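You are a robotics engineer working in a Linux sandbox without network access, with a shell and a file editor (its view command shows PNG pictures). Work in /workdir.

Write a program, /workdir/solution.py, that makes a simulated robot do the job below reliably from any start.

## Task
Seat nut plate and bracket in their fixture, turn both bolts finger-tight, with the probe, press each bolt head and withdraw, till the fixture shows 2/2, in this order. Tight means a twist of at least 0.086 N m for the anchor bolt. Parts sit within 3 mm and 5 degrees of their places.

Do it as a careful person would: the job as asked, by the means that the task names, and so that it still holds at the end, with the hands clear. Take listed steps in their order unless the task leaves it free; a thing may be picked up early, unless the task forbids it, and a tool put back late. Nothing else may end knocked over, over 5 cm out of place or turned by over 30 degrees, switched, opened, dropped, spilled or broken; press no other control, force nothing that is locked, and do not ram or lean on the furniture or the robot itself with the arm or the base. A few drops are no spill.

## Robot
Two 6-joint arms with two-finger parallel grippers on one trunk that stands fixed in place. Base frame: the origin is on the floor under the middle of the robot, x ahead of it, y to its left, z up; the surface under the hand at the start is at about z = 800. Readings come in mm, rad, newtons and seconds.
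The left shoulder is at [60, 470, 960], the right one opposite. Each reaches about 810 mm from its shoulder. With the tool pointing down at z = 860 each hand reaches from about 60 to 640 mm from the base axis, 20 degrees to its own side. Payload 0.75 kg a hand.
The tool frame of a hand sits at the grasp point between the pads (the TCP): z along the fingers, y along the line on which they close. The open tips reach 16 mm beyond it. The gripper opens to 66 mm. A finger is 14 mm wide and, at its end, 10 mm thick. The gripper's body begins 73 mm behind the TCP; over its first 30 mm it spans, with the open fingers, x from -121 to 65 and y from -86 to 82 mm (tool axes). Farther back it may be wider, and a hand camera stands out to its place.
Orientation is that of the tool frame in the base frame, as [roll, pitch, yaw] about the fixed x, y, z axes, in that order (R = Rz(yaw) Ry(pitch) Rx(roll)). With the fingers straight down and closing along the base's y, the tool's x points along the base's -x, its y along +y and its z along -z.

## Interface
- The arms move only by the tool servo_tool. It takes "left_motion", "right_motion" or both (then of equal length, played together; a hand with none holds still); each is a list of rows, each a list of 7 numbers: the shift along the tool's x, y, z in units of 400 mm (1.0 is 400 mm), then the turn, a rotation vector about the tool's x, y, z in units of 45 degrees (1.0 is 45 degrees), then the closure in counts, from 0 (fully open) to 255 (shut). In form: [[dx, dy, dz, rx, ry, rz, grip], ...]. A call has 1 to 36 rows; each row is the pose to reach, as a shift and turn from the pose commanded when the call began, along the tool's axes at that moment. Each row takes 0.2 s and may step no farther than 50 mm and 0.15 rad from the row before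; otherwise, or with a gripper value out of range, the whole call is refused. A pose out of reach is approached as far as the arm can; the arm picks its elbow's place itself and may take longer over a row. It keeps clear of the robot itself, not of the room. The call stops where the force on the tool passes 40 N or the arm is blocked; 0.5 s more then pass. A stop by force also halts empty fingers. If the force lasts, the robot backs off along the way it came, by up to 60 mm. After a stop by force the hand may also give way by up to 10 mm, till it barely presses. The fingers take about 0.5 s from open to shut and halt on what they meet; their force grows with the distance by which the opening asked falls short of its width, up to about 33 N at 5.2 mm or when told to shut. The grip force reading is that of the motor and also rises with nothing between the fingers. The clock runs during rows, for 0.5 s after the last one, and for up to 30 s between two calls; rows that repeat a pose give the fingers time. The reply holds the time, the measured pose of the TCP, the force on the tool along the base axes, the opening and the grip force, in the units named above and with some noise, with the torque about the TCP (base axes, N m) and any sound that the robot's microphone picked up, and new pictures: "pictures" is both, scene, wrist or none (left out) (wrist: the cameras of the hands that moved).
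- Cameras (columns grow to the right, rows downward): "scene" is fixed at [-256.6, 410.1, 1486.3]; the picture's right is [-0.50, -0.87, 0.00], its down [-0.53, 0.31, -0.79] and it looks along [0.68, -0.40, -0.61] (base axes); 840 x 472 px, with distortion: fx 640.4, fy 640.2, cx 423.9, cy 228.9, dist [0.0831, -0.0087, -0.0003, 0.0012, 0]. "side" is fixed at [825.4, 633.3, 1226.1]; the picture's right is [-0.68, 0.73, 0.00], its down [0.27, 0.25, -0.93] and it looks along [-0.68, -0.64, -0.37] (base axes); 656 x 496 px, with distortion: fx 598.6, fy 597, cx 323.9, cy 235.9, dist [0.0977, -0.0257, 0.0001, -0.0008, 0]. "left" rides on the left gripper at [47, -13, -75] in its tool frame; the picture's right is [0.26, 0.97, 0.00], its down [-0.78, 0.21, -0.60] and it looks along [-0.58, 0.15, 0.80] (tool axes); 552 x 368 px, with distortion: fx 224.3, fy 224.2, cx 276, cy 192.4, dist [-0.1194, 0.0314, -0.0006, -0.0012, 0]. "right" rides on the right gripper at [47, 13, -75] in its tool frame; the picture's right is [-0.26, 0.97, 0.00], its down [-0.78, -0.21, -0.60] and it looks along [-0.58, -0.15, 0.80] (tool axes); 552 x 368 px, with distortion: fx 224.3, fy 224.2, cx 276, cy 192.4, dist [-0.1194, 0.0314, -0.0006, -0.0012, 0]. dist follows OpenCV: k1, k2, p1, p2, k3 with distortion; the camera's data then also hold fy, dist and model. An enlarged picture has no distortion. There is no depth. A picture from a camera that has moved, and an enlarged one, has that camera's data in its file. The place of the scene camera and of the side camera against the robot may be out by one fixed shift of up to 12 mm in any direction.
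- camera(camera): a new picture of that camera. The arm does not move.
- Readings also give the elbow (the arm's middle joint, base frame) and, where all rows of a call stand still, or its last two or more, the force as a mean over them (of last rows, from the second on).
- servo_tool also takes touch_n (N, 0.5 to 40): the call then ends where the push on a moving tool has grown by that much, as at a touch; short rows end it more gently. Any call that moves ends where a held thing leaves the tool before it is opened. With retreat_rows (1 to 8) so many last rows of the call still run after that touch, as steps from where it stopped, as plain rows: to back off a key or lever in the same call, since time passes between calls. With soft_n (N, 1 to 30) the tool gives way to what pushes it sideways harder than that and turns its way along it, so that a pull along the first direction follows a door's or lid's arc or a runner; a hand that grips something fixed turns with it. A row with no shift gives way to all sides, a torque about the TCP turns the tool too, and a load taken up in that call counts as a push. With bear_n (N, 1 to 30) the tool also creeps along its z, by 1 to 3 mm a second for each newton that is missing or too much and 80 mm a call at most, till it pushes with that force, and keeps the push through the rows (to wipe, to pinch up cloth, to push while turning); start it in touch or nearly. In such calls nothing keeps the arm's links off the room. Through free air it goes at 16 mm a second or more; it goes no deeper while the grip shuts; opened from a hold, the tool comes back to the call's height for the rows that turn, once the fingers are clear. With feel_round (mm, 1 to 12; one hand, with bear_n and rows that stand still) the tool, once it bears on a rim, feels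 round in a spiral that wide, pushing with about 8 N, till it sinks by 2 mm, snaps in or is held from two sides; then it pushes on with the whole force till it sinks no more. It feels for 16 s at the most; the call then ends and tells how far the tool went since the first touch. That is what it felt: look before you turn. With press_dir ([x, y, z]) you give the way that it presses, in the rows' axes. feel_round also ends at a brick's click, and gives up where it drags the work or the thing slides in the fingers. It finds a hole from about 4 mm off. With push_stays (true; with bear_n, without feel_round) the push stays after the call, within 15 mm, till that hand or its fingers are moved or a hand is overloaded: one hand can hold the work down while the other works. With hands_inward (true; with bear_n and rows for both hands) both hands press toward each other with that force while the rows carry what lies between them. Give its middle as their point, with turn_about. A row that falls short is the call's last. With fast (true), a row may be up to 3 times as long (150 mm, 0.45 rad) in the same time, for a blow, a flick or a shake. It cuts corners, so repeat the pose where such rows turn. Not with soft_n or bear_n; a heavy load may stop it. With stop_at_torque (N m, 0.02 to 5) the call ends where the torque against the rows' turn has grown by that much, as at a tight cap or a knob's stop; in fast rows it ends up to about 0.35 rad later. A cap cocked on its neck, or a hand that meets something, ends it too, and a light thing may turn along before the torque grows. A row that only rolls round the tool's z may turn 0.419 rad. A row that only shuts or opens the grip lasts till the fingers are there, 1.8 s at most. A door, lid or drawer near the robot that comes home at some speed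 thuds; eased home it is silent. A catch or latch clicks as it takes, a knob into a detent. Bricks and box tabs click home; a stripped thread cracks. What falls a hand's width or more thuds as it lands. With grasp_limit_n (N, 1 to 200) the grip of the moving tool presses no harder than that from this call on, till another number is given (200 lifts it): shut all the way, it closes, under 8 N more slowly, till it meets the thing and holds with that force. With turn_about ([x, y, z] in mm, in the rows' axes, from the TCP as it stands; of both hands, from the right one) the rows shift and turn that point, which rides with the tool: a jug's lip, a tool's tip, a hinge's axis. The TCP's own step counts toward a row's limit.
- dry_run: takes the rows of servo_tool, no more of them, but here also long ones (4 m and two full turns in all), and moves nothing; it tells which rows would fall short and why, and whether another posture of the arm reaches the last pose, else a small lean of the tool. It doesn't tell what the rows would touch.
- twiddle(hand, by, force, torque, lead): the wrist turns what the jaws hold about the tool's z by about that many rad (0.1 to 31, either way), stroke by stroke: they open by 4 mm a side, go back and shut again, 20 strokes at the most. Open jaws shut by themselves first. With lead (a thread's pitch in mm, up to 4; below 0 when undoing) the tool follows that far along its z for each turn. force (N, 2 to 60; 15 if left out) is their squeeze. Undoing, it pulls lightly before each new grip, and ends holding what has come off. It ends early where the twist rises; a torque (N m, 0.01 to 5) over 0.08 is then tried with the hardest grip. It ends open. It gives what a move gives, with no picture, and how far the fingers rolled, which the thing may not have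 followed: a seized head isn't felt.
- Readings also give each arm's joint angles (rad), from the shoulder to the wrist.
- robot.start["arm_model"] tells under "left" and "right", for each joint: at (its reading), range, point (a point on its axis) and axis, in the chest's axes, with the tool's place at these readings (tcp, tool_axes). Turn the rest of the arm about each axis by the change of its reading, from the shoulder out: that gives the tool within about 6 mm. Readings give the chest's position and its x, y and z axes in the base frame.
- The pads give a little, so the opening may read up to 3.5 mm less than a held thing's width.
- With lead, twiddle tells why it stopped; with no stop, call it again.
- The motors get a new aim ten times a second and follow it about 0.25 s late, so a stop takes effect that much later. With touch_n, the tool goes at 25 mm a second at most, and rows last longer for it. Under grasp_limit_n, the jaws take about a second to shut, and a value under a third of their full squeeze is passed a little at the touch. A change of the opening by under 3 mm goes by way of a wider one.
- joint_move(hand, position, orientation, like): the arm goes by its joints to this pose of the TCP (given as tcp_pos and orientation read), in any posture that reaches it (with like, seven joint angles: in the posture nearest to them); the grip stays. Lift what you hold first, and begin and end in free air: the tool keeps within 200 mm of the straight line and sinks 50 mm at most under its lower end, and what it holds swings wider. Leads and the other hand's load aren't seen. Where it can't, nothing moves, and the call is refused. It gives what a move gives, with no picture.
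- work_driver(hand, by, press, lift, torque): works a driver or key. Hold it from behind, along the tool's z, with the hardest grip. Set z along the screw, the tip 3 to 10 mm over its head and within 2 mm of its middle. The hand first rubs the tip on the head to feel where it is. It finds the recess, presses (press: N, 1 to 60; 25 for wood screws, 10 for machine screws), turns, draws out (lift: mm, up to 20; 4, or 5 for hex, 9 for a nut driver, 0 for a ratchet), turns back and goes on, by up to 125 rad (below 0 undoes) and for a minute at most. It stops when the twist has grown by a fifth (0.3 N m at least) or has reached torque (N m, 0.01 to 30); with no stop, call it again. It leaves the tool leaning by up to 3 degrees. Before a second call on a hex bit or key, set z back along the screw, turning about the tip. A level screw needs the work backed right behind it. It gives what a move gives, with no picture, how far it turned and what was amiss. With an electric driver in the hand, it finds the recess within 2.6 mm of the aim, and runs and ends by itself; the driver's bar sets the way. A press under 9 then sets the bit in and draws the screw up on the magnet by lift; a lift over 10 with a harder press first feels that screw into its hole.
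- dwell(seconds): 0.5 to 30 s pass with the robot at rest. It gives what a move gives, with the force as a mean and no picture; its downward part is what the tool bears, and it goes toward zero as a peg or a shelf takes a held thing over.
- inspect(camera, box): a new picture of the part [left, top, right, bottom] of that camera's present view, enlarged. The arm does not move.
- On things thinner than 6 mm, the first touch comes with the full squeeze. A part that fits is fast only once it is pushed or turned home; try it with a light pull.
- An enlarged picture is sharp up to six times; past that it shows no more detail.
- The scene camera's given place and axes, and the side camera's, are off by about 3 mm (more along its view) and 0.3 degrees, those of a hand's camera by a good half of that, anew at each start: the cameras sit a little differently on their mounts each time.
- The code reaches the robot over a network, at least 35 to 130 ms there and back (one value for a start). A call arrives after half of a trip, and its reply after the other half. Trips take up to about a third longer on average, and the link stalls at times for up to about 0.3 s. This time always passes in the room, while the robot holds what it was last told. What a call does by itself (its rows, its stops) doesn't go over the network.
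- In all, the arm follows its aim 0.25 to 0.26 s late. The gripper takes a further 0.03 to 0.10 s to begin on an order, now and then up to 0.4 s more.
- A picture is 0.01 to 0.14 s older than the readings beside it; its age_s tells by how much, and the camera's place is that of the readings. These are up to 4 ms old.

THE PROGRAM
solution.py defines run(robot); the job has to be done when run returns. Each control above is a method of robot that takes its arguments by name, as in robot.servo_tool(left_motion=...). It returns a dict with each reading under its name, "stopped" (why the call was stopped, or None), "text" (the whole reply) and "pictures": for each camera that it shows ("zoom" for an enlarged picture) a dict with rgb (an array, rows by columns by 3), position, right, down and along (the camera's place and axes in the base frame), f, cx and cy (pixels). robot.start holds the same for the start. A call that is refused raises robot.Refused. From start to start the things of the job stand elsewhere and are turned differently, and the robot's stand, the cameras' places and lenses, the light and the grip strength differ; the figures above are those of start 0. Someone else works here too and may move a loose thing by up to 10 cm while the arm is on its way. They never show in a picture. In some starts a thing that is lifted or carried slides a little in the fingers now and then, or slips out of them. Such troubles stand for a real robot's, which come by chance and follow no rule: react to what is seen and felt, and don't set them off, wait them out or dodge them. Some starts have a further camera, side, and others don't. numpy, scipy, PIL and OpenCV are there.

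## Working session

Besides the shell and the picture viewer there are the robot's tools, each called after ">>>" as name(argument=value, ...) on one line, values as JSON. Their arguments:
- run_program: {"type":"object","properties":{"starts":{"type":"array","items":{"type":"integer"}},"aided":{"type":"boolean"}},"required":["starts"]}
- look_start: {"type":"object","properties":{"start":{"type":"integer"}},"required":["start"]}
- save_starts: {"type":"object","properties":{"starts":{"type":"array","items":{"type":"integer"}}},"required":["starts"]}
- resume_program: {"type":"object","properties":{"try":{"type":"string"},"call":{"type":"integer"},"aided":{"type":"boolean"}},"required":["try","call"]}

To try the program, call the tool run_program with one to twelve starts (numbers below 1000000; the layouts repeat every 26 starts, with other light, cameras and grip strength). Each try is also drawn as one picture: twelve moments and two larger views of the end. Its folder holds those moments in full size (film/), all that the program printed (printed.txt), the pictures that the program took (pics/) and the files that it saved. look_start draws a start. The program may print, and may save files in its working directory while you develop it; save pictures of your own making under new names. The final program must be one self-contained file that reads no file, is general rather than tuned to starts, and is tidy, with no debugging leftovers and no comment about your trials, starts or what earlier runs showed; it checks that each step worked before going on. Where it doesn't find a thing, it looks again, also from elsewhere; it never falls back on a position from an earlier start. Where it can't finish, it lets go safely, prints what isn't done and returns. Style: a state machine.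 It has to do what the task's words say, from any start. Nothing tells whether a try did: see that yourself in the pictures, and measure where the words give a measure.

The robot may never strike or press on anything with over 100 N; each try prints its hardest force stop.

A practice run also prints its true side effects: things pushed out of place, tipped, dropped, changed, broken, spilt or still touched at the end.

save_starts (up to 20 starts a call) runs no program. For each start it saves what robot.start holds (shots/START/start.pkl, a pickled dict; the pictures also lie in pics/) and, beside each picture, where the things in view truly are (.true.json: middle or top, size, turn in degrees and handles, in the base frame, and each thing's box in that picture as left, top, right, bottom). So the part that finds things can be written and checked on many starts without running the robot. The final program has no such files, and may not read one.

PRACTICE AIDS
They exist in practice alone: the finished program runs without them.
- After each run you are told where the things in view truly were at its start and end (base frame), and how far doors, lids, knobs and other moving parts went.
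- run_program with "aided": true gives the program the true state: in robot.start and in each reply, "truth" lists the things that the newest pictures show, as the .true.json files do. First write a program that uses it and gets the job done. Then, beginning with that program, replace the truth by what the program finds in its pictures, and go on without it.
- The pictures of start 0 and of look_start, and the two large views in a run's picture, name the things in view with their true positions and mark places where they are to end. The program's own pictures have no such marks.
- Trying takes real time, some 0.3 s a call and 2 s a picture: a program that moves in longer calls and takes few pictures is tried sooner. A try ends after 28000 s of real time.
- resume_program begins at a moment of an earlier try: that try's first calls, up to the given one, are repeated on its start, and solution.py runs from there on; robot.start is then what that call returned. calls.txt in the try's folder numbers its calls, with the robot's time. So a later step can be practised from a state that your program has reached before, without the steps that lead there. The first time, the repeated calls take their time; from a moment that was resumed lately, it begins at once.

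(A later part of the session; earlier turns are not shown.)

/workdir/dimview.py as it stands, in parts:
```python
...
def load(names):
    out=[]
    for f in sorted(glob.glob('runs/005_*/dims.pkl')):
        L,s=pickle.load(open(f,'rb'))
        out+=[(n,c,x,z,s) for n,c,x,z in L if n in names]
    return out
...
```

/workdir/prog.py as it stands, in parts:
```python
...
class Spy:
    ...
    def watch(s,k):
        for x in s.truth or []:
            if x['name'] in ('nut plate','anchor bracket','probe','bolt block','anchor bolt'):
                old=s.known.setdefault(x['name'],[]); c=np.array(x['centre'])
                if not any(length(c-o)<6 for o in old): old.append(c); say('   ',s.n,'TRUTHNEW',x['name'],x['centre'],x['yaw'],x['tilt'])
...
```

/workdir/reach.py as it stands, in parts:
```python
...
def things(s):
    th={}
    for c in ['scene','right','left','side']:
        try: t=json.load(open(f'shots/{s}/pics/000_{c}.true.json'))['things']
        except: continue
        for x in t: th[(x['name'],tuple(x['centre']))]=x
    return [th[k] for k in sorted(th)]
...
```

```bash
cd /workdir && grep -h "EXAM.*bolt" runs/033_*/log.txt runs/034_*/log.txt | grep -v "both -0.21" | sed 's/.*bolt//' | awk '{print $1, $8, $NF}' | sort | uniq -c | awk '{printf "%s:%s(%s) ", $2,$3,$4}' | fold -w 200; echo; grep -h "EXAM" runs/033_*/log.txt runs/034_*/log.txt | grep -v "bolt\|both -0.21" | sed 's/nut plate/plate/' | awk '{for(i=1;i<=NF;i++) if($i=="both") b=$(i+1); if (b<0.7) printf "%s%s:%s ", $3,$4,b}' | fold -w 200
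```

```text
2:0.17(165.3) 2:0.17(178.8) 2:0.22(77.9) 2:0.23(54.1) 2:0.24(100.2) 2:0.24(179.5) 2:0.26(170.4) 2:0.26(94.8) 2:0.27(172.0) 2:0.27(82.0) 2:0.28(167.1) 2:0.31(111.8) 2:0.31(97.9) 2:0.32(144.3) 2:0.32(16
2.7) 2:0.32(89.4) 2:0.33(131.4) 2:0.35(83.5) 2:0.39(29.4) 2:0.40(93.0) 2:0.42(154.4) 2:0.42(94.6) 2:0.44(94.3) 2:0.44(94.8) 2:0.47(94.2) 2:0.50(4.1) 2:0.51(169.8) 2:0.52(111.8) 2:0.59(61.5) 2:0.66(4.1
) 2:0.67(3.7) 2:0.70(1.3) 2:0.70(3.1) 2:0.70(3.4) 2:0.70(3.8) 2:0.70(4.1) 2:0.70(4.5) 2:0.72(178.3) 2:0.72(3.6) 2:0.73(3.0) 2:0.75(4.4) 2:822.(98.3) 2:829.9](130.0) 3:0.24(179.5) 3:0.26(177.4) 3:0.35(
83.5) 3:0.39(29.4) 3:0.42(154.4) 3:0.44(170.7) 3:0.44(94.3) 3:0.51(169.8) 3:0.52(112.2) 3:0.64(2.3) 3:0.67(2.8) 3:0.72(4.4) 3:822.(98.3) 3:829.9](130.0) 4:0.24(179.5) 4:0.26(116.5) 4:0.26(177.4) 4:0.3
5(83.5) 4:0.39(29.4) 4:0.44(170.7) 4:0.44(94.3) 4:0.45(155.4) 4:0.53(173.9) 4:0.54(102.3) 4:0.55(111.9) 4:822.(98.3) 4:829.9](130.0) 
bracket2:0.67 bracket2:0.66 bracket2:0.66 bracket2:0.67 bracket2:0.67 bracket2:0.12 bracket2:0.69 probe2:0.64 bracket2:0.69 probe2:0.53 probe3:0.53 bracket2:0.68 
```

```bash
cd /workdir && grep -n "EXAM.*bolt" runs/034_start0/log.txt | head -12; grep -n "EXAM.*bolt" runs/034_start18/log.txt | head -8;  ls runs/034_start18 | grep bolt | head -40 | tr '\n' ' '; cat grid.py
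```

```text
75:    62 EXAM first bolt 1 here [0.75, 0.75, 0.75, 0.75] both -0.21 
77:    64 EXAM first bolt 2 here [0.68, 0.67, 0.66, 0.62] both 0.72 [ 322.5 -120.5  812.6] tilt 3.6
84:    68 EXAM second bolt 1 here [0.5, 0.49, 0.45, 0.45] both -0.21 
87:    71 EXAM second bolt 2 here [0.58, 0.57, 0.56, 0.55] both 0.39 [342.1  73.8 832.1] tilt 29.4
91:    75 EXAM second bolt 3 here [0.49, 0.49, 0.48, 0.48] both 0.39 [342.1  73.8 832.1] tilt 29.4
95:    79 EXAM second bolt 4 here [0.46, 0.46, 0.44, 0.44] both 0.39 [342.1  73.8 832.1] tilt 29.4
97:    81 EXAM second bolt 1 here [0.53, 0.52, 0.48, 0.46] both -0.21 
100:    84 EXAM second bolt 2 here [0.52, 0.48, 0.48, 0.47] both 0.52 [253.2  26.5 813.6] tilt 111.8
102:    86 EXAM second bolt 3 here [0.39, 0.37, 0.35, 0.35] both 0.52 [252.7  27.1 813.8] tilt 112.2
104:    88 EXAM second bolt 4 here [0.58, 0.58, 0.57, 0.44] both 0.55 [253.7  27.  811.9] tilt 111.9
353:    273 EXAM second bolt 1 here [0.61, 0.61, 0.61, 0.6] both -0.21 
355:    275 EXAM second bolt 2 here [0.6, 0.59, 0.59, 0.35] both 0.59 [319.3 363.1 812.2] tilt 61.5
73:    59 EXAM first bolt 1 here [0.79, 0.79, 0.77, 0.77] both -0.21 
75:    61 EXAM first bolt 2 here [0.65, 0.65, 0.65, 0.64] both 0.70 [ 455.1 -230.3  813.9] tilt 3.1
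81:    64 EXAM second bolt 1 here [0.78, 0.78, 0.78, 0.75] both -0.21 
83:    66 EXAM second bolt 2 here [0.66, 0.65, 0.61, 0.61] both 0.70 [439.6 138.1 812.7] tilt 1.3
508:    366 EXAM second bolt 1 here [np.float64(0.39), np.float64(0.24), np.float64(0.22), np.float64(0.18)] both -0.21 
511:    369 EXAM second bolt 2 here [np.float64(0.39), np.float64(0.29), np.float64(0.24), np.float64(0.24)] both 0.31 [374.   85.4 829.2] tilt 111.8
517:    376 EXAM second bolt 1 here [0.46, 0.39, 0.37, 0.28] both -0.21 
520:    379 EXAM second bolt 2 here [0.43, 0.43, 0.39, 0.29] both 0.40 [313.3  62.7 825.2] tilt 93.0
f061_bolt.jpg f066_bolt.jpg f155_bolt.jpg f157_bolt.jpg f163_bolt.jpg f172_bolt.jpg f176_bolt.jpg f179_bolt.jpg f182_bolt.jpg f190_bolt.jpg f193_bolt.jpg f203_bolt.jpg f206_bolt.jpg f214_bolt.jpg f217_bolt.jpg f227_bolt.jpg f230_bolt.jpg f238_bolt.jpg f241_bolt.jpg f250_bolt.jpg f253_bolt.jpg f261_bolt.jpg f268_bolt.jpg f271_bolt.jpg f274_bolt.jpg f282_bolt.jpg f285_bolt.jpg f295_bolt.jpg f298_bolt.jpg f306_bolt.jpg f309_bolt.jpg f317_bolt.jpg f320_bolt.jpg f329_bolt.jpg f332_bolt.jpg f341_bolt.jpg f344_bolt.jpg f353_bolt.jpg f391_bolt.jpg import cv2,numpy as np,sys
def grid(ims,out,cols=3,w=None):
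    ims=[cv2.imread(i) if isinstance(i,str) else i for i in ims]
    if w: ims=[cv2.resize(i,(w,int(i.shape[0]*w/i.shape[1])),interpolation=cv2.INTER_AREA if i.shape[1]>w else cv2.INTER_CUBIC) for i in ims]
    h=max(i.shape[0] for i in ims); W=max(i.shape[1] for i in ims)
    ims=[cv2.copyMakeBorder(i,0,h-i.shape[0],0,W-i.shape[1],0) for i in ims]
    cols=min(cols,len(ims))
    while len(ims)%cols: ims.append(ims[0]*0)
    cv2.imwrite(out,np.vstack([np.hstack(ims[i:i+cols]) for i in range(0,len(ims),cols)]))
if __name__=='__main__':
    grid(sys.argv[4:],sys.argv[1],int(sys.argv[2]),int(sys.argv[3]))
```

```bash
cd /workdir && python grid.py v/a.png 3 552 runs/034_start0/f0{62,64,81,84,86,88}_exam.jpg runs/034_start18/f{172,176,179}_bolt.jpg
```

```text
(no output)
```

View /workdir/v/a.png

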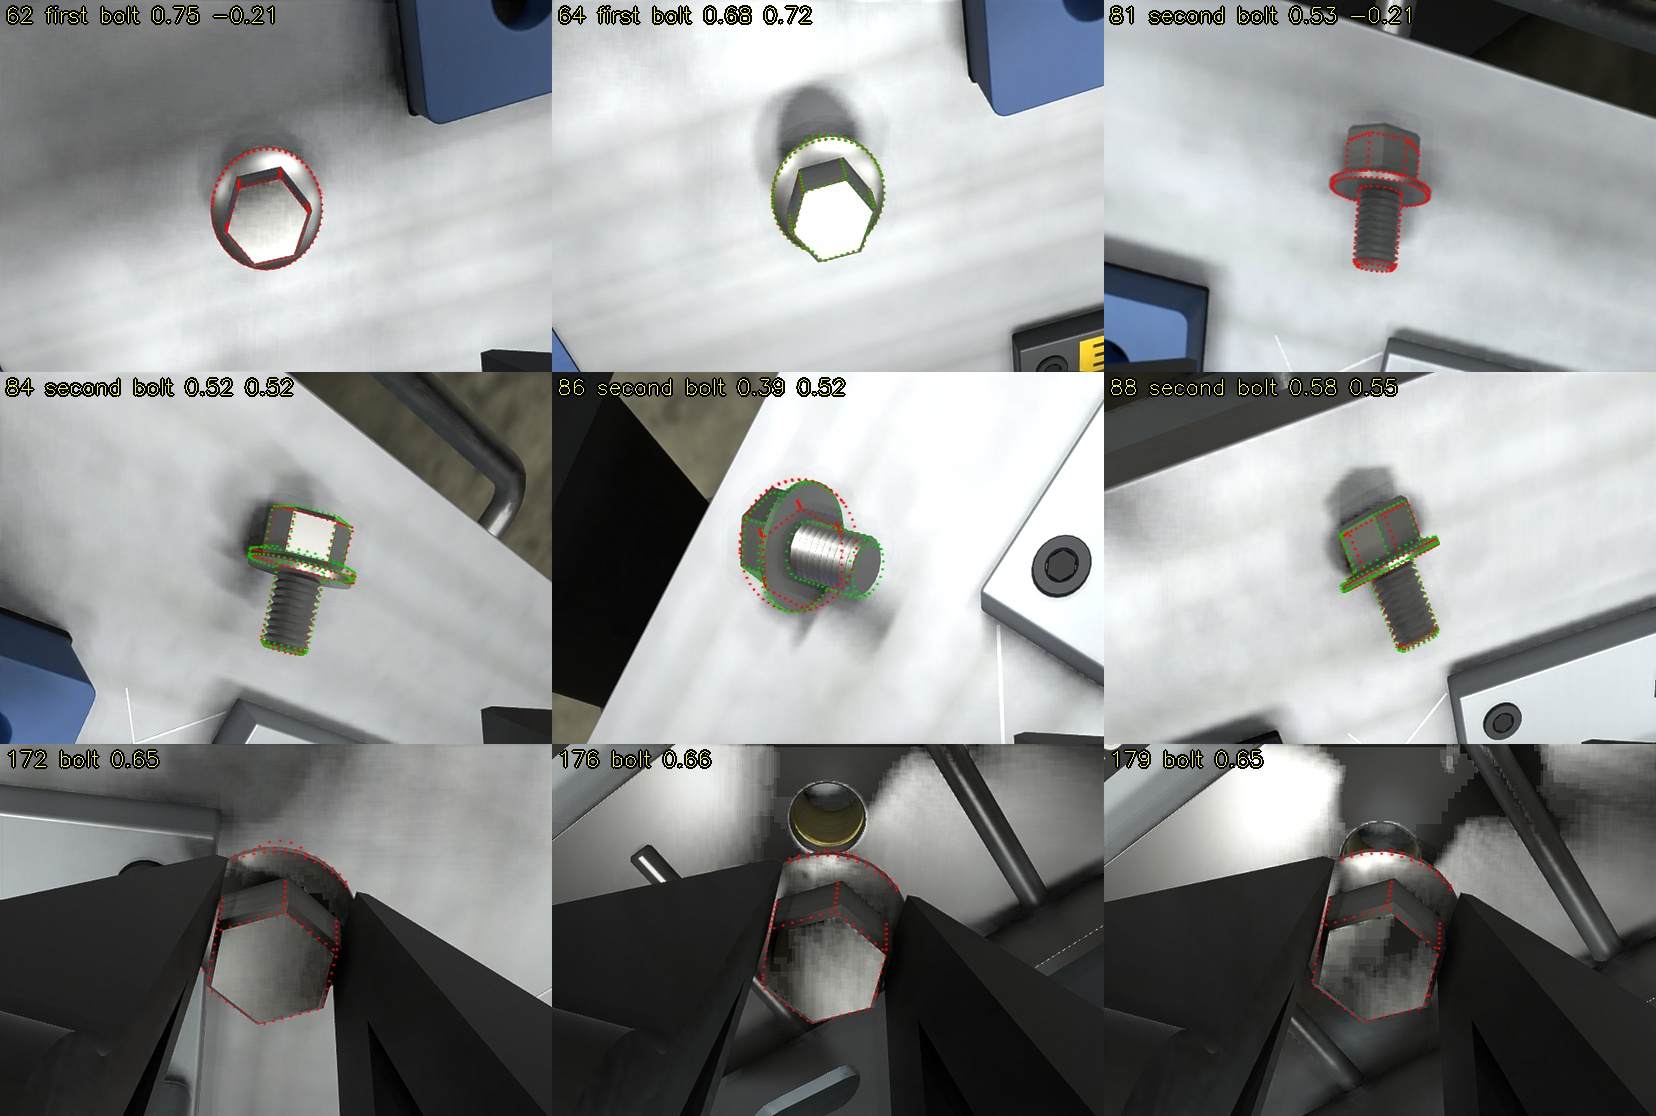

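```bash
cd /workdir && grep -h "TEXT" runs/03[0-4]_*/log.txt | sed 's/^ *[0-9]* //' | sed 's/[0-9.-]\+/N/g' | sort | uniq -c | sort -rn | cut -c1-420 | head -24; grep -n "joint_move" *.py | head
```

```text
     14 servo_tool TEXT ['stopped in row N (left hand): the torque grew by the amount asked; the commanded pose is now the measured one']
     11 servo_tool TEXT ['left hand out of reach, approached as far as the arm can: row N (row N: joint N, N at its end (N is at the shoulder); short by N mm and N rad)']
      4 servo_tool TEXT ['stopped in row N (left hand): the force on the tool passed its limit at N N (the readings are from after the stop); the commanded pose is now the measured one']
      4 servo_tool TEXT ['left hand out of reach, approached as far as the arm can: row N (row N: joint N at its end (N is at the shoulder); short by N mm and N rad)']
      2 servo_tool TEXT ['stopped in row N (left hand): the held thing left the tool; the commanded pose is now the measured one']
test5.py:12:        log(tag,aim,robot.joint_move(hand='right',position=P[:3,3].tolist(),orientation=Rotation.from_matrix(P[:3,:3]).as_euler('xyz').tolist(),like=np.insert(aim,2,0).tolist()))
```

```bash
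cd /workdir && grep -n "stroke\|STOP\|settle" runs/034_start1/log.txt | sed -n '/stroke 0/,$p' | cut -c1-200 | head -40;  grep -n -A12 "STOP" runs/034_start1/log.txt | cut -c1-220 | head -50
```

```text
306:stroke 0 5.19 [392.47  17.95 822.3 ] ([390.0, 20.0, 835.0], 98.0, 0)
310:    226 settle 0 [ 0.88  0.8  -0.64 -0.12 -0.2   0.07] -> [ 0.88  0.8  -0.64 -0.12 -0.2   0.07] z 859.1 F [ 1.2 -1.1  3.2]
314:stroke 1 5.20 [392.29  17.94 820.53] ([390.0, 20.0, 833.0], 158.0, 0)
316:    231 settle 1 [ 0.24  0.56 -1.85  0.   -0.19 -0.03] -> [ 0.12  0.74  0.11  0.16 -0.09 -0.41] z 857.1 F [  8.4 -11.3   3.7]
319:stroke 2 5.20 [392.29  17.94 819.29] ([390.0, 20.0, 832.0], -142.0, 0)
320:    235 settle 0 [-0.17  0.24  0.62 -0.13  0.02  0.06] -> [-0.17  0.24  0.62 -0.13  0.02  0.06] z 855.4 F [-6.1  8.2 -1. ]
323:stroke 3 5.20 [392.29  17.94 818.05] ([390.0, 20.0, 831.0], -82.0, 0)
328:    242 settle 1 [ 0.   -0.43  2.33 -0.49  0.08  0.18] -> [ 0.43 -0.66  0.85 -0.43  0.   -0.25] z 854.1 F [-9.2 13.9 -3.2]
331:stroke 4 5.19 [392.05  17.94 817.04] ([389.0, 19.0, 830.0], -22.0, 0)
333:    247 settle 1 [-1.3   2.2  -4.8  -0.04  0.28  0.16] -> [-0.52  0.8  -0.81 -0.16  0.22 -0.01] z 854.5 F [ 10.6 -12.6   3.3]
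336:stroke 5 5.20 [392.05  17.94 815.8 ] ([390.0, 20.0, 828.0], 38.0, 0)
341:    255 settle 4 [ 0.61  0.49 -2.7  -0.36 -0.08  0.17] -> [-0.6   0.65 -0.27  0.06  0.02 -0.16] z 852.8 F [-10.3  14.8  -4.8]
345:stroke 6 5.19 [392.05  17.94 814.57] ([390.0, 20.0, 827.0], 100.0, 0)
354:    266 settle 5 [-0.9   1.43 -1.61 -0.08 -0.08  0.  ] -> [-0.17 -0.88  0.07 -0.51 -0.02 -0.03] z 851.1 F [-9.3 12.6 -1.9]
357:STOP the left arm stopped in row 8 (left hand): the torque grew by the amount asked; the commanded pose is now the measured one
359:stroke 7 1.28 [391.6   18.16 814.19] ([390.0, 20.0, 827.0], 21.0, 0)
369:    278 settle 6 [-1.23  0.84 -1.5  -0.12  0.04  0.01] -> [ 0.57  0.09  0.55 -0.   -0.35 -0.39] z 850.8 F [-3.4  4.4 -1.2]
372:STOP the left arm stopped in row 3 (left hand): the torque grew by the amount asked; the commanded pose is now the measured one
374:stroke 8 0.34 [391.66  18.18 814.56] ([390.0, 20.0, 827.0], 20.0, 0)
357:STOP the left arm stopped in row 8 (left hand): the torque grew by the amount asked; the commanded pose is now the measured one
358-    269 gap asked 23.0 got 22.9
359-stroke 7 1.28 [391.6   18.16 814.19] ([390.0, 20.0, 827.0], 21.0, 0)
360-    271 fit fixL sup 0.73 seen 0.34 [-0.32 -0.13 -0.14  0.02 -0.21 -0.21] sd [0.61 0.72 0.82 0.26 0.27 0.32]
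361-    271 fit bracket sup 0.72 seen 0.42 [ 0.12 -0.08  0.07  0.26 -0.15  0.29] sd [0.25 0.47 0.66 0.25 0.26 0.28]
362-    272 fit bolt sup 0.70 seen 0.97 [ 0.11 -0.13  0.68  1.46  0.82 -5.86] sd [ 0.45  0.63  1.29  1.15  1.13 15.04]
363-      273 play 1 go [-1.2  0.8 -1.5] left [-0.6  0.4 -1.6  0.2  0.2  0. ] dq [ 0  0  5 -2  0  0] e [ 0  4 -1 -1  3  0] F [  8 -10   2]
364-      274 play 1 go [-0.4  0.6 -1.6] left [ 0.4 -0.7  2.4 -0.1 -0.  -0. ] dq [ 0  0  6  0 -4  0] e [ 0  0 -8  0  7  0] F [  9 -13   3]
365-      275 play 1 go [ 0.3 -0.8  2.4] left [ 1.  -1.   1.6 -0.2 -0.2 -0. ] dq [ 0  0 -8 -1  6  0] e [ 0  0 -5  0  0  1] F [-6  9 -2]
366-      276 play 1 go [ 0.9 -1.2  1.6] left [ 0.9 -1.   1.4 -0.2 -0.3 -0. ] dq [ 0  0 -5  0  0  0] e [-1  0 -5  2  0  0] F [-6  9 -2]
367-      277 play 1 go [ 0.8 -1.   1.4] left [-0.2  0.7 -1.   0.2 -0.  -0.7] dq [ 0  0 -5  0  0  2] e [ 0  0  4  1 -2 12] F [-6  7 -2]
368-      278 play 1 go [-0.   1.  -0.9] left [ 0.5  0.1  0.6  0.1 -0.1 -0.3] dq [ 0  0  3  3  0 10] e [ 0  0 -3  2  2  4] F [-3  4 -1]
369-    278 settle 6 [-1.23  0.84 -1.5  -0.12  0.04  0.01] -> [ 0.57  0.09  0.55 -0.   -0.35 -0.39] z 850.8 F [-3.4  4.4 -1.2]
--
372:STOP the left arm stopped in row 3 (left hand): the torque grew by the amount asked; the commanded pose is now the measured one
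373-    281 gap asked 23.0 got 22.7
374-stroke 8 0.34 [391.66  18.18 814.56] ([390.0, 20.0, 827.0], 20.0, 0)
375-      282 play 8 go [-0.4  0.8 40. ] left [ 0.4 -1.1  2.8 -0.4 -0.1  0.1] dq [  0 -37 -66   0 103   0] e [ 0 -2 -5 -2  1 -1] F [-2  2 -8]
376-      283 play 13 go [22.7 33.4 24.6] left [ 0.8 -0.4 -1.2  0.  -0.3 -0.1] dq [ 135 -216  330 -198 -282 1554] e [-1  2  1  3 -6  1] F [ 17 -18   1]
377-    284 fit fixL sup 0.73 seen 0.53 [-0.62  0.38 -0.72  0.13  0.32  0.  ] sd [1.26 1.09 1.24 0.3  0.31 0.31]
378-    285 EXAM first bolt 1 here [0.77, 0.77, 0.76, 0.76] both -0.21 
379-      286 play 7 go [-48.  -23.3   4.5] left [ 0.3  0.5 -1.3  0.1  0.1 -0.2] dq [-333  -64  164  745  -89 -625] e [ 2  1  3 -1 -3  4] F [  9 -20   0]
380-    287 fit fixL sup 0.64 seen 0.42 [ 0.55 -0.04 -0.25 -0.    0.13  0.27] sd [1.26 0.92 0.98 0.28 0.28 0.31]
381-    288 EXAM first bolt 2 here [0.67, 0.66, 0.66, 0.64] both -0.21 
382-      289 play 13 go [-75.3 438.7 170.8] left [ 2.7 -3.5  0.5  1.1  0.5 -0.1] dq [1134 -942  501 -549  612 1364] e [-32  14 -13  19   6 -29] F [ 0 -1 -9]
383-      290 play 14 go [ 128.1  429.6 -189.4] left [ 3.7 -0.4  3.2  0.9 -0.4 -0.3] dq [ 750  988 -499  483 -783  496] e [ -7  -5   3  13 -11 -13] F [-12 -13   1]
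384-    291 fit fixL sup 0.76 seen 0.67 [-3.13  0.48  0.19 -0.22  0.18  0.21] sd [2.21 1.64 1.64 0.41 0.49 0.52]
```

```bash
cd /workdir && cat test5.py; grep -l "jm\|joint" runs/02*/log.txt | head; grep -B3 -A6 "out of reach" runs/034_start13/log.txt | cut -c1-230 | head -40
```

```text
VERBOSE=False
def test(robot):
    H=Hands(robot); b=H.bench; from_truth(H,robot.start['truth']); rng=np.random.default_rng(1)
    a=H.arms[1]; D=[]
    T=b.fixture.pose@shift(-30,0,70)@turn(-Z*np.pi/2)@DOWN
    H.travel(a,T); base=a.aim.copy()
    def log(tag,aim,r):
        a.note(r); a.aim=aim
        D.append(dict(tag=tag,aim=aim,q=a.q.copy(),read=np.delete(r['right_joint angles'],2),pos=r['right_tcp_pos'],ori=r['right_orientation'],t=r['t'],F=r['right_force'],M=r['right_moment']))
    def jm(tag,aim):
        P=a.linkage.tool(aim)
        log(tag,aim,robot.joint_move(hand='right',position=P[:3,3].tolist(),orientation=Rotation.from_matrix(P[:3,:3]).as_euler('xyz').tolist(),like=np.insert(aim,2,0).tolist()))
    def flick(tag,aim,d):
        back=inverse(a.linkage.tool(a.aim))
        rows=[np.r_[twist_between(np.eye(4),back@a.linkage.tool(x))/np.repeat([400,np.pi/4],3),0].tolist() for x in (aim-np.eye(6)[5]*d,aim,aim)]
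        log(tag,aim,robot.servo_tool(right_motion=rows))
    for name,f in (('jm',jm),('f.05',lambda t,x:flick(t,x,.05)),('f.12',lambda t,x:flick(t,x,.12))):
      for j,step in ((4,.002),(3,.002),(2,.003),(1,.005)):
        for k in list(range(1,13))+list(range(11,-1,-1)): f((j,step,name),base+np.eye(6)[j]*step*k*(-1 if j==1 else 1))
    pickle.dump(D,open('data.pkl','wb'))
runs/020_start3/log.txt
runs/022_start11/log.txt
runs/026_start11/log.txt
runs/027_start11/log.txt
```

```bash
cd /workdir && ls runs/*/data.pkl; python - <<'E'
import pickle,glob,numpy as np
np.set_printoptions(linewidth=200,suppress=True,precision=1)
for f in sorted(glob.glob('runs/*/data.pkl')):
    try: D=pickle.load(open(f,'rb'))
    except Exception as e: print(f,e); continue
    if isinstance(D,list) and D and isinstance(D[0],dict) and isinstance(D[0].get('tag'),tuple) and D[0]['tag'][-1]=='jm':
        print(f)
        for d in D[:8]+D[72:100:2]: print(d['tag'],(d['aim']-D[0]['aim'])*1000,'lead',(d['aim']-d['q'])*1000,d['t'])
        break
E
grep -l "out of reach" runs/03*/log.txt;  grep -h -A3 "out of reach" runs/034*/log.txt | cut -c1-230 | head -20
```

```text
runs/021_start11/data.pkl
runs/021_start14/data.pkl
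runs/024_start11/data.pkl
runs/025_start11/data.pkl
runs/025_start11/data.pkl
(4, 0.002, 'jm') [0. 0. 0. 0. 0. 0.] lead [-1.3 -7.7 -7.9  2.6 -0.  -2.5] 8.9
(4, 0.002, 'jm') [0. 0. 0. 0. 2. 0.] lead [-1.3 -6.9 -9.7  2.5  5.2 -2.4] 9.6
(4, 0.002, 'jm') [0. 0. 0. 0. 4. 0.] lead [-1.3 -7.9 -8.2  2.7  2.3 -2.6] 10.4
(4, 0.002, 'jm') [0. 0. 0. 0. 6. 0.] lead [-1.3 -7.9 -8.2  2.7  4.3 -2.6] 11.2
(4, 0.002, 'jm') [0. 0. 0. 0. 8. 0.] lead [-1.3 -8.  -8.4  2.7  6.5 -2.6] 11.9
(4, 0.002, 'jm') [ 0.  0.  0.  0. 10.  0.] lead [-0.6 -6.8 -9.9  1.5  7.1 -1.6] 12.7
(4, 0.002, 'jm') [ 0.  0.  0.  0. 12.  0.] lead [ -0.6  -7.  -10.1   1.5   9.3  -1.6] 13.4
(4, 0.002, 'jm') [ 0.  0.  0.  0. 14.  0.] lead [-1.1 -8.3 -8.1  1.9  4.  -2.3] 14.2
(1, 0.005, 'jm') [ 0. -5.  0.  0. -2.  0.] lead [ -0.2 -22.5 -10.5   0.2  -1.4  -1.1] 63.4
(1, 0.005, 'jm') [  0. -15.   0.   0.  -2.   0.] lead [  0.2 -33.   -9.3   0.3   3.8  -0.6] 64.9
(1, 0.005, 'jm') [  0. -25.   0.   0.  -2.   0.] lead [ -0.1 -43.4  -6.8   0.2  -4.3   0.1] 66.4
(1, 0.005, 'jm') [  0. -35.   0.   0.  -2.   0.] lead [  0.3 -49.2  -9.1  -1.1   0.1   0.9] 68.0
(1, 0.005, 'jm') [  0. -45.   0.   0.  -2.   0.] lead [  0.1 -47.7  -8.2  -0.1  -0.1  -0.4] 69.5
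(1, 0.005, 'jm') [  0. -55.   0.   0.  -2.   0.] lead [  0.4 -49.2  -6.6  -2.1  -1.   -0.4] 71.0
(1, 0.005, 'jm') [  0. -55.   0.   0.  -2.   0.] lead [ -0.1 -40.8  -5.    2.3  -0.4  -2.9] 72.6
(1, 0.005, 'jm') [  0. -45.   0.   0.  -2.   0.] lead [  0.4 -29.2  -6.8   1.9   3.1  -2.3] 74.1
(1, 0.005, 'jm') [  0. -35.   0.   0.  -2.   0.] lead [  0.5 -19.6  -7.2  -1.    2.2  -2.6] 75.6
(1, 0.005, 'jm') [  0. -25.   0.   0.  -2.   0.] lead [ 0.4 -8.9 -7.9 -2.   3.9 -2.4] 77.2
(1, 0.005, 'jm') [  0. -15.   0.   0.  -2.   0.] lead [ 0.3 -3.8 -7.7 -2.3  5.1 -2.4] 78.7
(1, 0.005, 'jm') [ 0. -5.  0.  0. -2.  0.] lead [ 0.7 -7.4 -4.4 -2.6 -2.2 -2.1] 80.2
(4, 0.002, 'f.05') [0. 0. 0. 0. 0. 0.] lead [ 0.2 -8.7 -7.4  2.7  2.7  4.9] 82.2
(4, 0.002, 'f.05') [0. 0. 0. 0. 4. 0.] lead [  0.3 -12.7  -4.9   1.3   0.6   1.3] 84.5
runs/034_start18/log.txt
    452 servo_tool TEXT ['left hand out of reach, approached as far as the arm can: row 17 (row 17: joint 1, 5 at its end (1 is at the shoulder); short by 3.0 mm and 0.052 rad)']
    453 servo_tool TEXT ['left hand out of reach, approached as far as the arm can: row 8 (row 8: joint 1, 5 at its end (1 is at the shoulder); short by 4.0 mm and 0.017 rad)']
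    454 servo_tool TEXT ['left hand out of reach, approached as far as the arm can: row 7 (row 7: joint 1, 5 at its end (1 is at the shoulder); short by 3.0 mm and 0.052 rad)']
    455 servo_tool TEXT ['left hand out of reach, approached as far as the arm can: row 7 (row 7: joint 1, 5 at its end (1 is at the shoulder); short by 3.0 mm and 0.017 rad)']
    456 servo_tool TEXT ['left hand out of reach, approached as far as the arm can: row 5 (row 5: joint 1, 5 at its end (1 is at the shoulder); short by 3.0 mm and 0.07 rad)']
    457 servo_tool TEXT ['left hand out of reach, approached as far as the arm can: row 5 (row 5: joint 1, 5 at its end (1 is at the shoulder); short by 2.0 mm and 0.052 rad)']
    458 servo_tool TEXT ['left hand out of reach, approached as far as the arm can: row 6 (row 6: joint 1, 5 at its end (1 is at the shoulder); short by 2.0 mm and 0.052 rad)']
    459 servo_tool TEXT ['left hand out of reach, approached as far as the arm can: row 9 (row 9: joint 1, 5 at its end (1 is at the shoulder); short by 3.0 mm and 0.052 rad)']
    460 servo_tool TEXT ['left hand out of reach, approached as far as the arm can: row 10 (row 10: joint 1, 5 at its end (1 is at the shoulder); short by 5.0 mm and 0.035 rad)']
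      460 play 420 go [-13.8   0.6  20.8] left [ 111.7  -70.6   40.1   24.     2.3 -131.5] dq [-4012    87   -92   689   977  2679] e [ -19   74  -82  603  678 2766] F [ 4  0 -7]
    461 gap asked 70.0 got 66.0
HOLE second bolt [ 74.97  64.72 -18.15] 172.85602285482307
--
    463 servo_tool TEXT ['left hand out of reach, approached as far as the arm can: row 6 (row 6: joint 1, 5 at its end (1 is at the shoulder); short by 5.0 mm and 0.035 rad)']
      463 play 22 go [ 2.  -8.2 23.6] left [ 3.9  1.4 24.6  2.8 -0.1 -1.3] dq [1656   69 -104  349  476 1853] e [1649   65  -96  290  471 1832] F [  5   0 -14]
    464 gap asked 70.0 got 66.0
STATE withdraw 464
    465 servo_tool TEXT ['left hand out of reach, approached as far as the arm can: row 19 (row 19: joint 5 at its end (1 is at the shoulder); short by 4.0 mm and 0.052 rad)']
    466 servo_tool TEXT ['left hand out of reach, approached as far as the arm can: row 1 (row 1: joint 5 at its end (1 is at the shoulder); short by 4.0 mm and 0.07 rad)']
    467 servo_tool TEXT ['left hand out of reach, approached as far as the arm can: row 3 (row 3: joint 5 at its end (1 is at the shoulder); short by 5.0 mm and 0.105 rad)']
```

```bash
cd /workdir && cat reach.py | head -30; grep "LOCATED\|LEG\|SETBACK" runs/034_start17/log.txt | cut -c1-170 | head -16;  grep "LOCATED\|LEG" runs/034_start13/log.txt | cut -c1-170 | head -16; python - <<'E'
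from reach import things
for s in (13,17,0,24,25):
    print(s,[(x['name'],x['centre'],x['yaw'],x.get('tilt')) for x in things(s)])
E
```

```text
import json,glob,pickle,numpy as np
def things(s):
    th={}
    for c in ['scene','right','left','side']:
        try: t=json.load(open(f'shots/{s}/pics/000_{c}.true.json'))['things']
        except: continue
        for x in t: th[(x['name'],tuple(x['centre']))]=x
    return [th[k] for k in sorted(th)]
if __name__=='__main__':
  for s in range(26):
    T=things(s); out=f'{s:2d} '
    for n in ('bracket fixture','nut plate','anchor bracket','anchor bolt','probe'):
        for x in T:
            if x['name']==n:
                c=np.array(x['centre'])
                if n=='bracket fixture': c=c-[20,0,0]
                out+=f"{n[-7:]:>7} L{np.hypot(c[0]-60,c[1]-470):3.0f} R{np.hypot(c[0]-60,c[1]+470):3.0f}{'*' if x['tilt'] else ' '}|"
    print(out)
LOCATED probe [ 513.3 -156.3  875. ] tilt 44.8 TRUE ([517.0, -156.0, 876.0], 92.0, 44) 10 calls 99s
LOCATED holder [ 509.3 -251.5  829.2] tilt 0.1 TRUE None 4 calls 46s
LOCATED block [ 398.8 -251.9  810.9] tilt 0.1 TRUE ([405.0, -250.0, 811.0], -90.0, 0) 4 calls 25s
LOCATED bracket [533.9 213.8 818.9] tilt 0.1 TRUE ([537.0, 215.0, 819.0], -80.0, 0) 5 calls 106s
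LOCATED nut plate [410.7 238.3 806.8] tilt 0.2 TRUE ([412.0, 238.0, 807.0], 52.0, 0) 4 calls 40s
LOCATED first bolt [419.4  50.3 812.8] tilt 0.3 TRUE ([422.0, 52.0, 813.0], 50.0, 0) 4 calls 85s
LOCATED second bolt [ 439.5 -199.2  812.8] tilt 0.2 TRUE ([446.0, -197.0, 813.0], 21.0, 0) 5 calls 84s
LEG nut plate left cost 8.8  w 23.8 at [ -0. -17.  22.] lean 24/24 1.6s
SETBACK the nut plate does not go down
LOCATED nut plate [434.  -60.3 817.9] tilt 1.1 TRUE ([440.0, -60.0, 819.0], 90.0, 0) 7 calls 24s
LEG probe right cost 11.3 interim w 32 at [ -7.  -1. 117.] lean 0/45 84.2s
LOCATED probe [ 565.  -319.   889.9] tilt 0.2 TRUE ([569.0, -320.0, 890.0], -4.0, 0) 4 calls 16s
SETBACK there is no way to grip the bracket
SETBACK there is no way to grip the bracket
SETBACK there is no way to grip the bracket
SETBACK there is no way to grip the bracket
LOCATED probe [ 487.5 -277.1  890. ] tilt 0.1 TRUE ([488.0, -281.0, 890.0], 40.0, 0) 8 calls 110s
LOCATED holder [ 514.2 -195.8  829.2] tilt 0.1 TRUE None 4 calls 33s
LOCATED block [ 402.8 -196.4  811. ] tilt 0.1 TRUE ([405.0, -200.0, 811.0], -90.0, 0) 4 calls 29s
LOCATED bracket [513.5 233.8 818.9] tilt 0.2 TRUE ([518.0, 231.0, 819.0], -94.0, 0) 5 calls 90s
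LOCATED nut plate [410.1 306.3 806.8] tilt 0.2 TRUE ([415.0, 304.0, 807.0], 72.0, 0) 4 calls 37s
LOCATED first bolt [436.7 142.6 812.6] tilt 179.4 TRUE ([440.0, 140.0, 813.0], 109.0, 180) 4 calls 94s
LOCATED second bolt [ 527.6 -100.2  812.8] tilt 0.3 TRUE ([531.0, -104.0, 813.0], -48.0, 0) 7 calls 95s
LEG nut plate left cost 3.1  w 23.8 at [-0. -2. 20.] lean 8/8 0.2s
LOCATED nut plate [439.   -8.  818.2] tilt 1.5 TRUE ([439.0, -10.0, 819.0], 90.0, 0) 6 calls 22s
LEG bracket left cost 10.9  w 3 at [30.  5. 43.] lean 24/24 23.2s
LOCATED bracket [458.5 369.6 818.9] tilt 0.1 TRUE ([464.0, 368.0, 819.0], -1.0, 0) 4 calls 21s
LEG bracket left cost 10.5  w 3 at [30.  5. 43.] lean 24/24 25.6s
LOCATED bracket [428.9 293.8 818.9] tilt 0.1 TRUE ([433.0, 292.0, 819.0], -7.0, 0) 10 calls 55s
LEG bracket left cost 10.6  w 3 at [29.  5. 43.] lean 24/24 29.4s
LOCATED bracket [450.6  -7.9 845.8] tilt 11.6 TRUE ([450.0, -10.0, 846.0], -90.0, 11) 6 calls 29s
LOCATED bracket [447.8  -7.5 845.9] tilt 1.9 TRUE ([447.0, -9.0, 845.0], -90.0, 1) 6 calls 34sTraceback (most recent call last):
  File "<stdin>", line 3, in <module>
KeyError: 'yaw'
```

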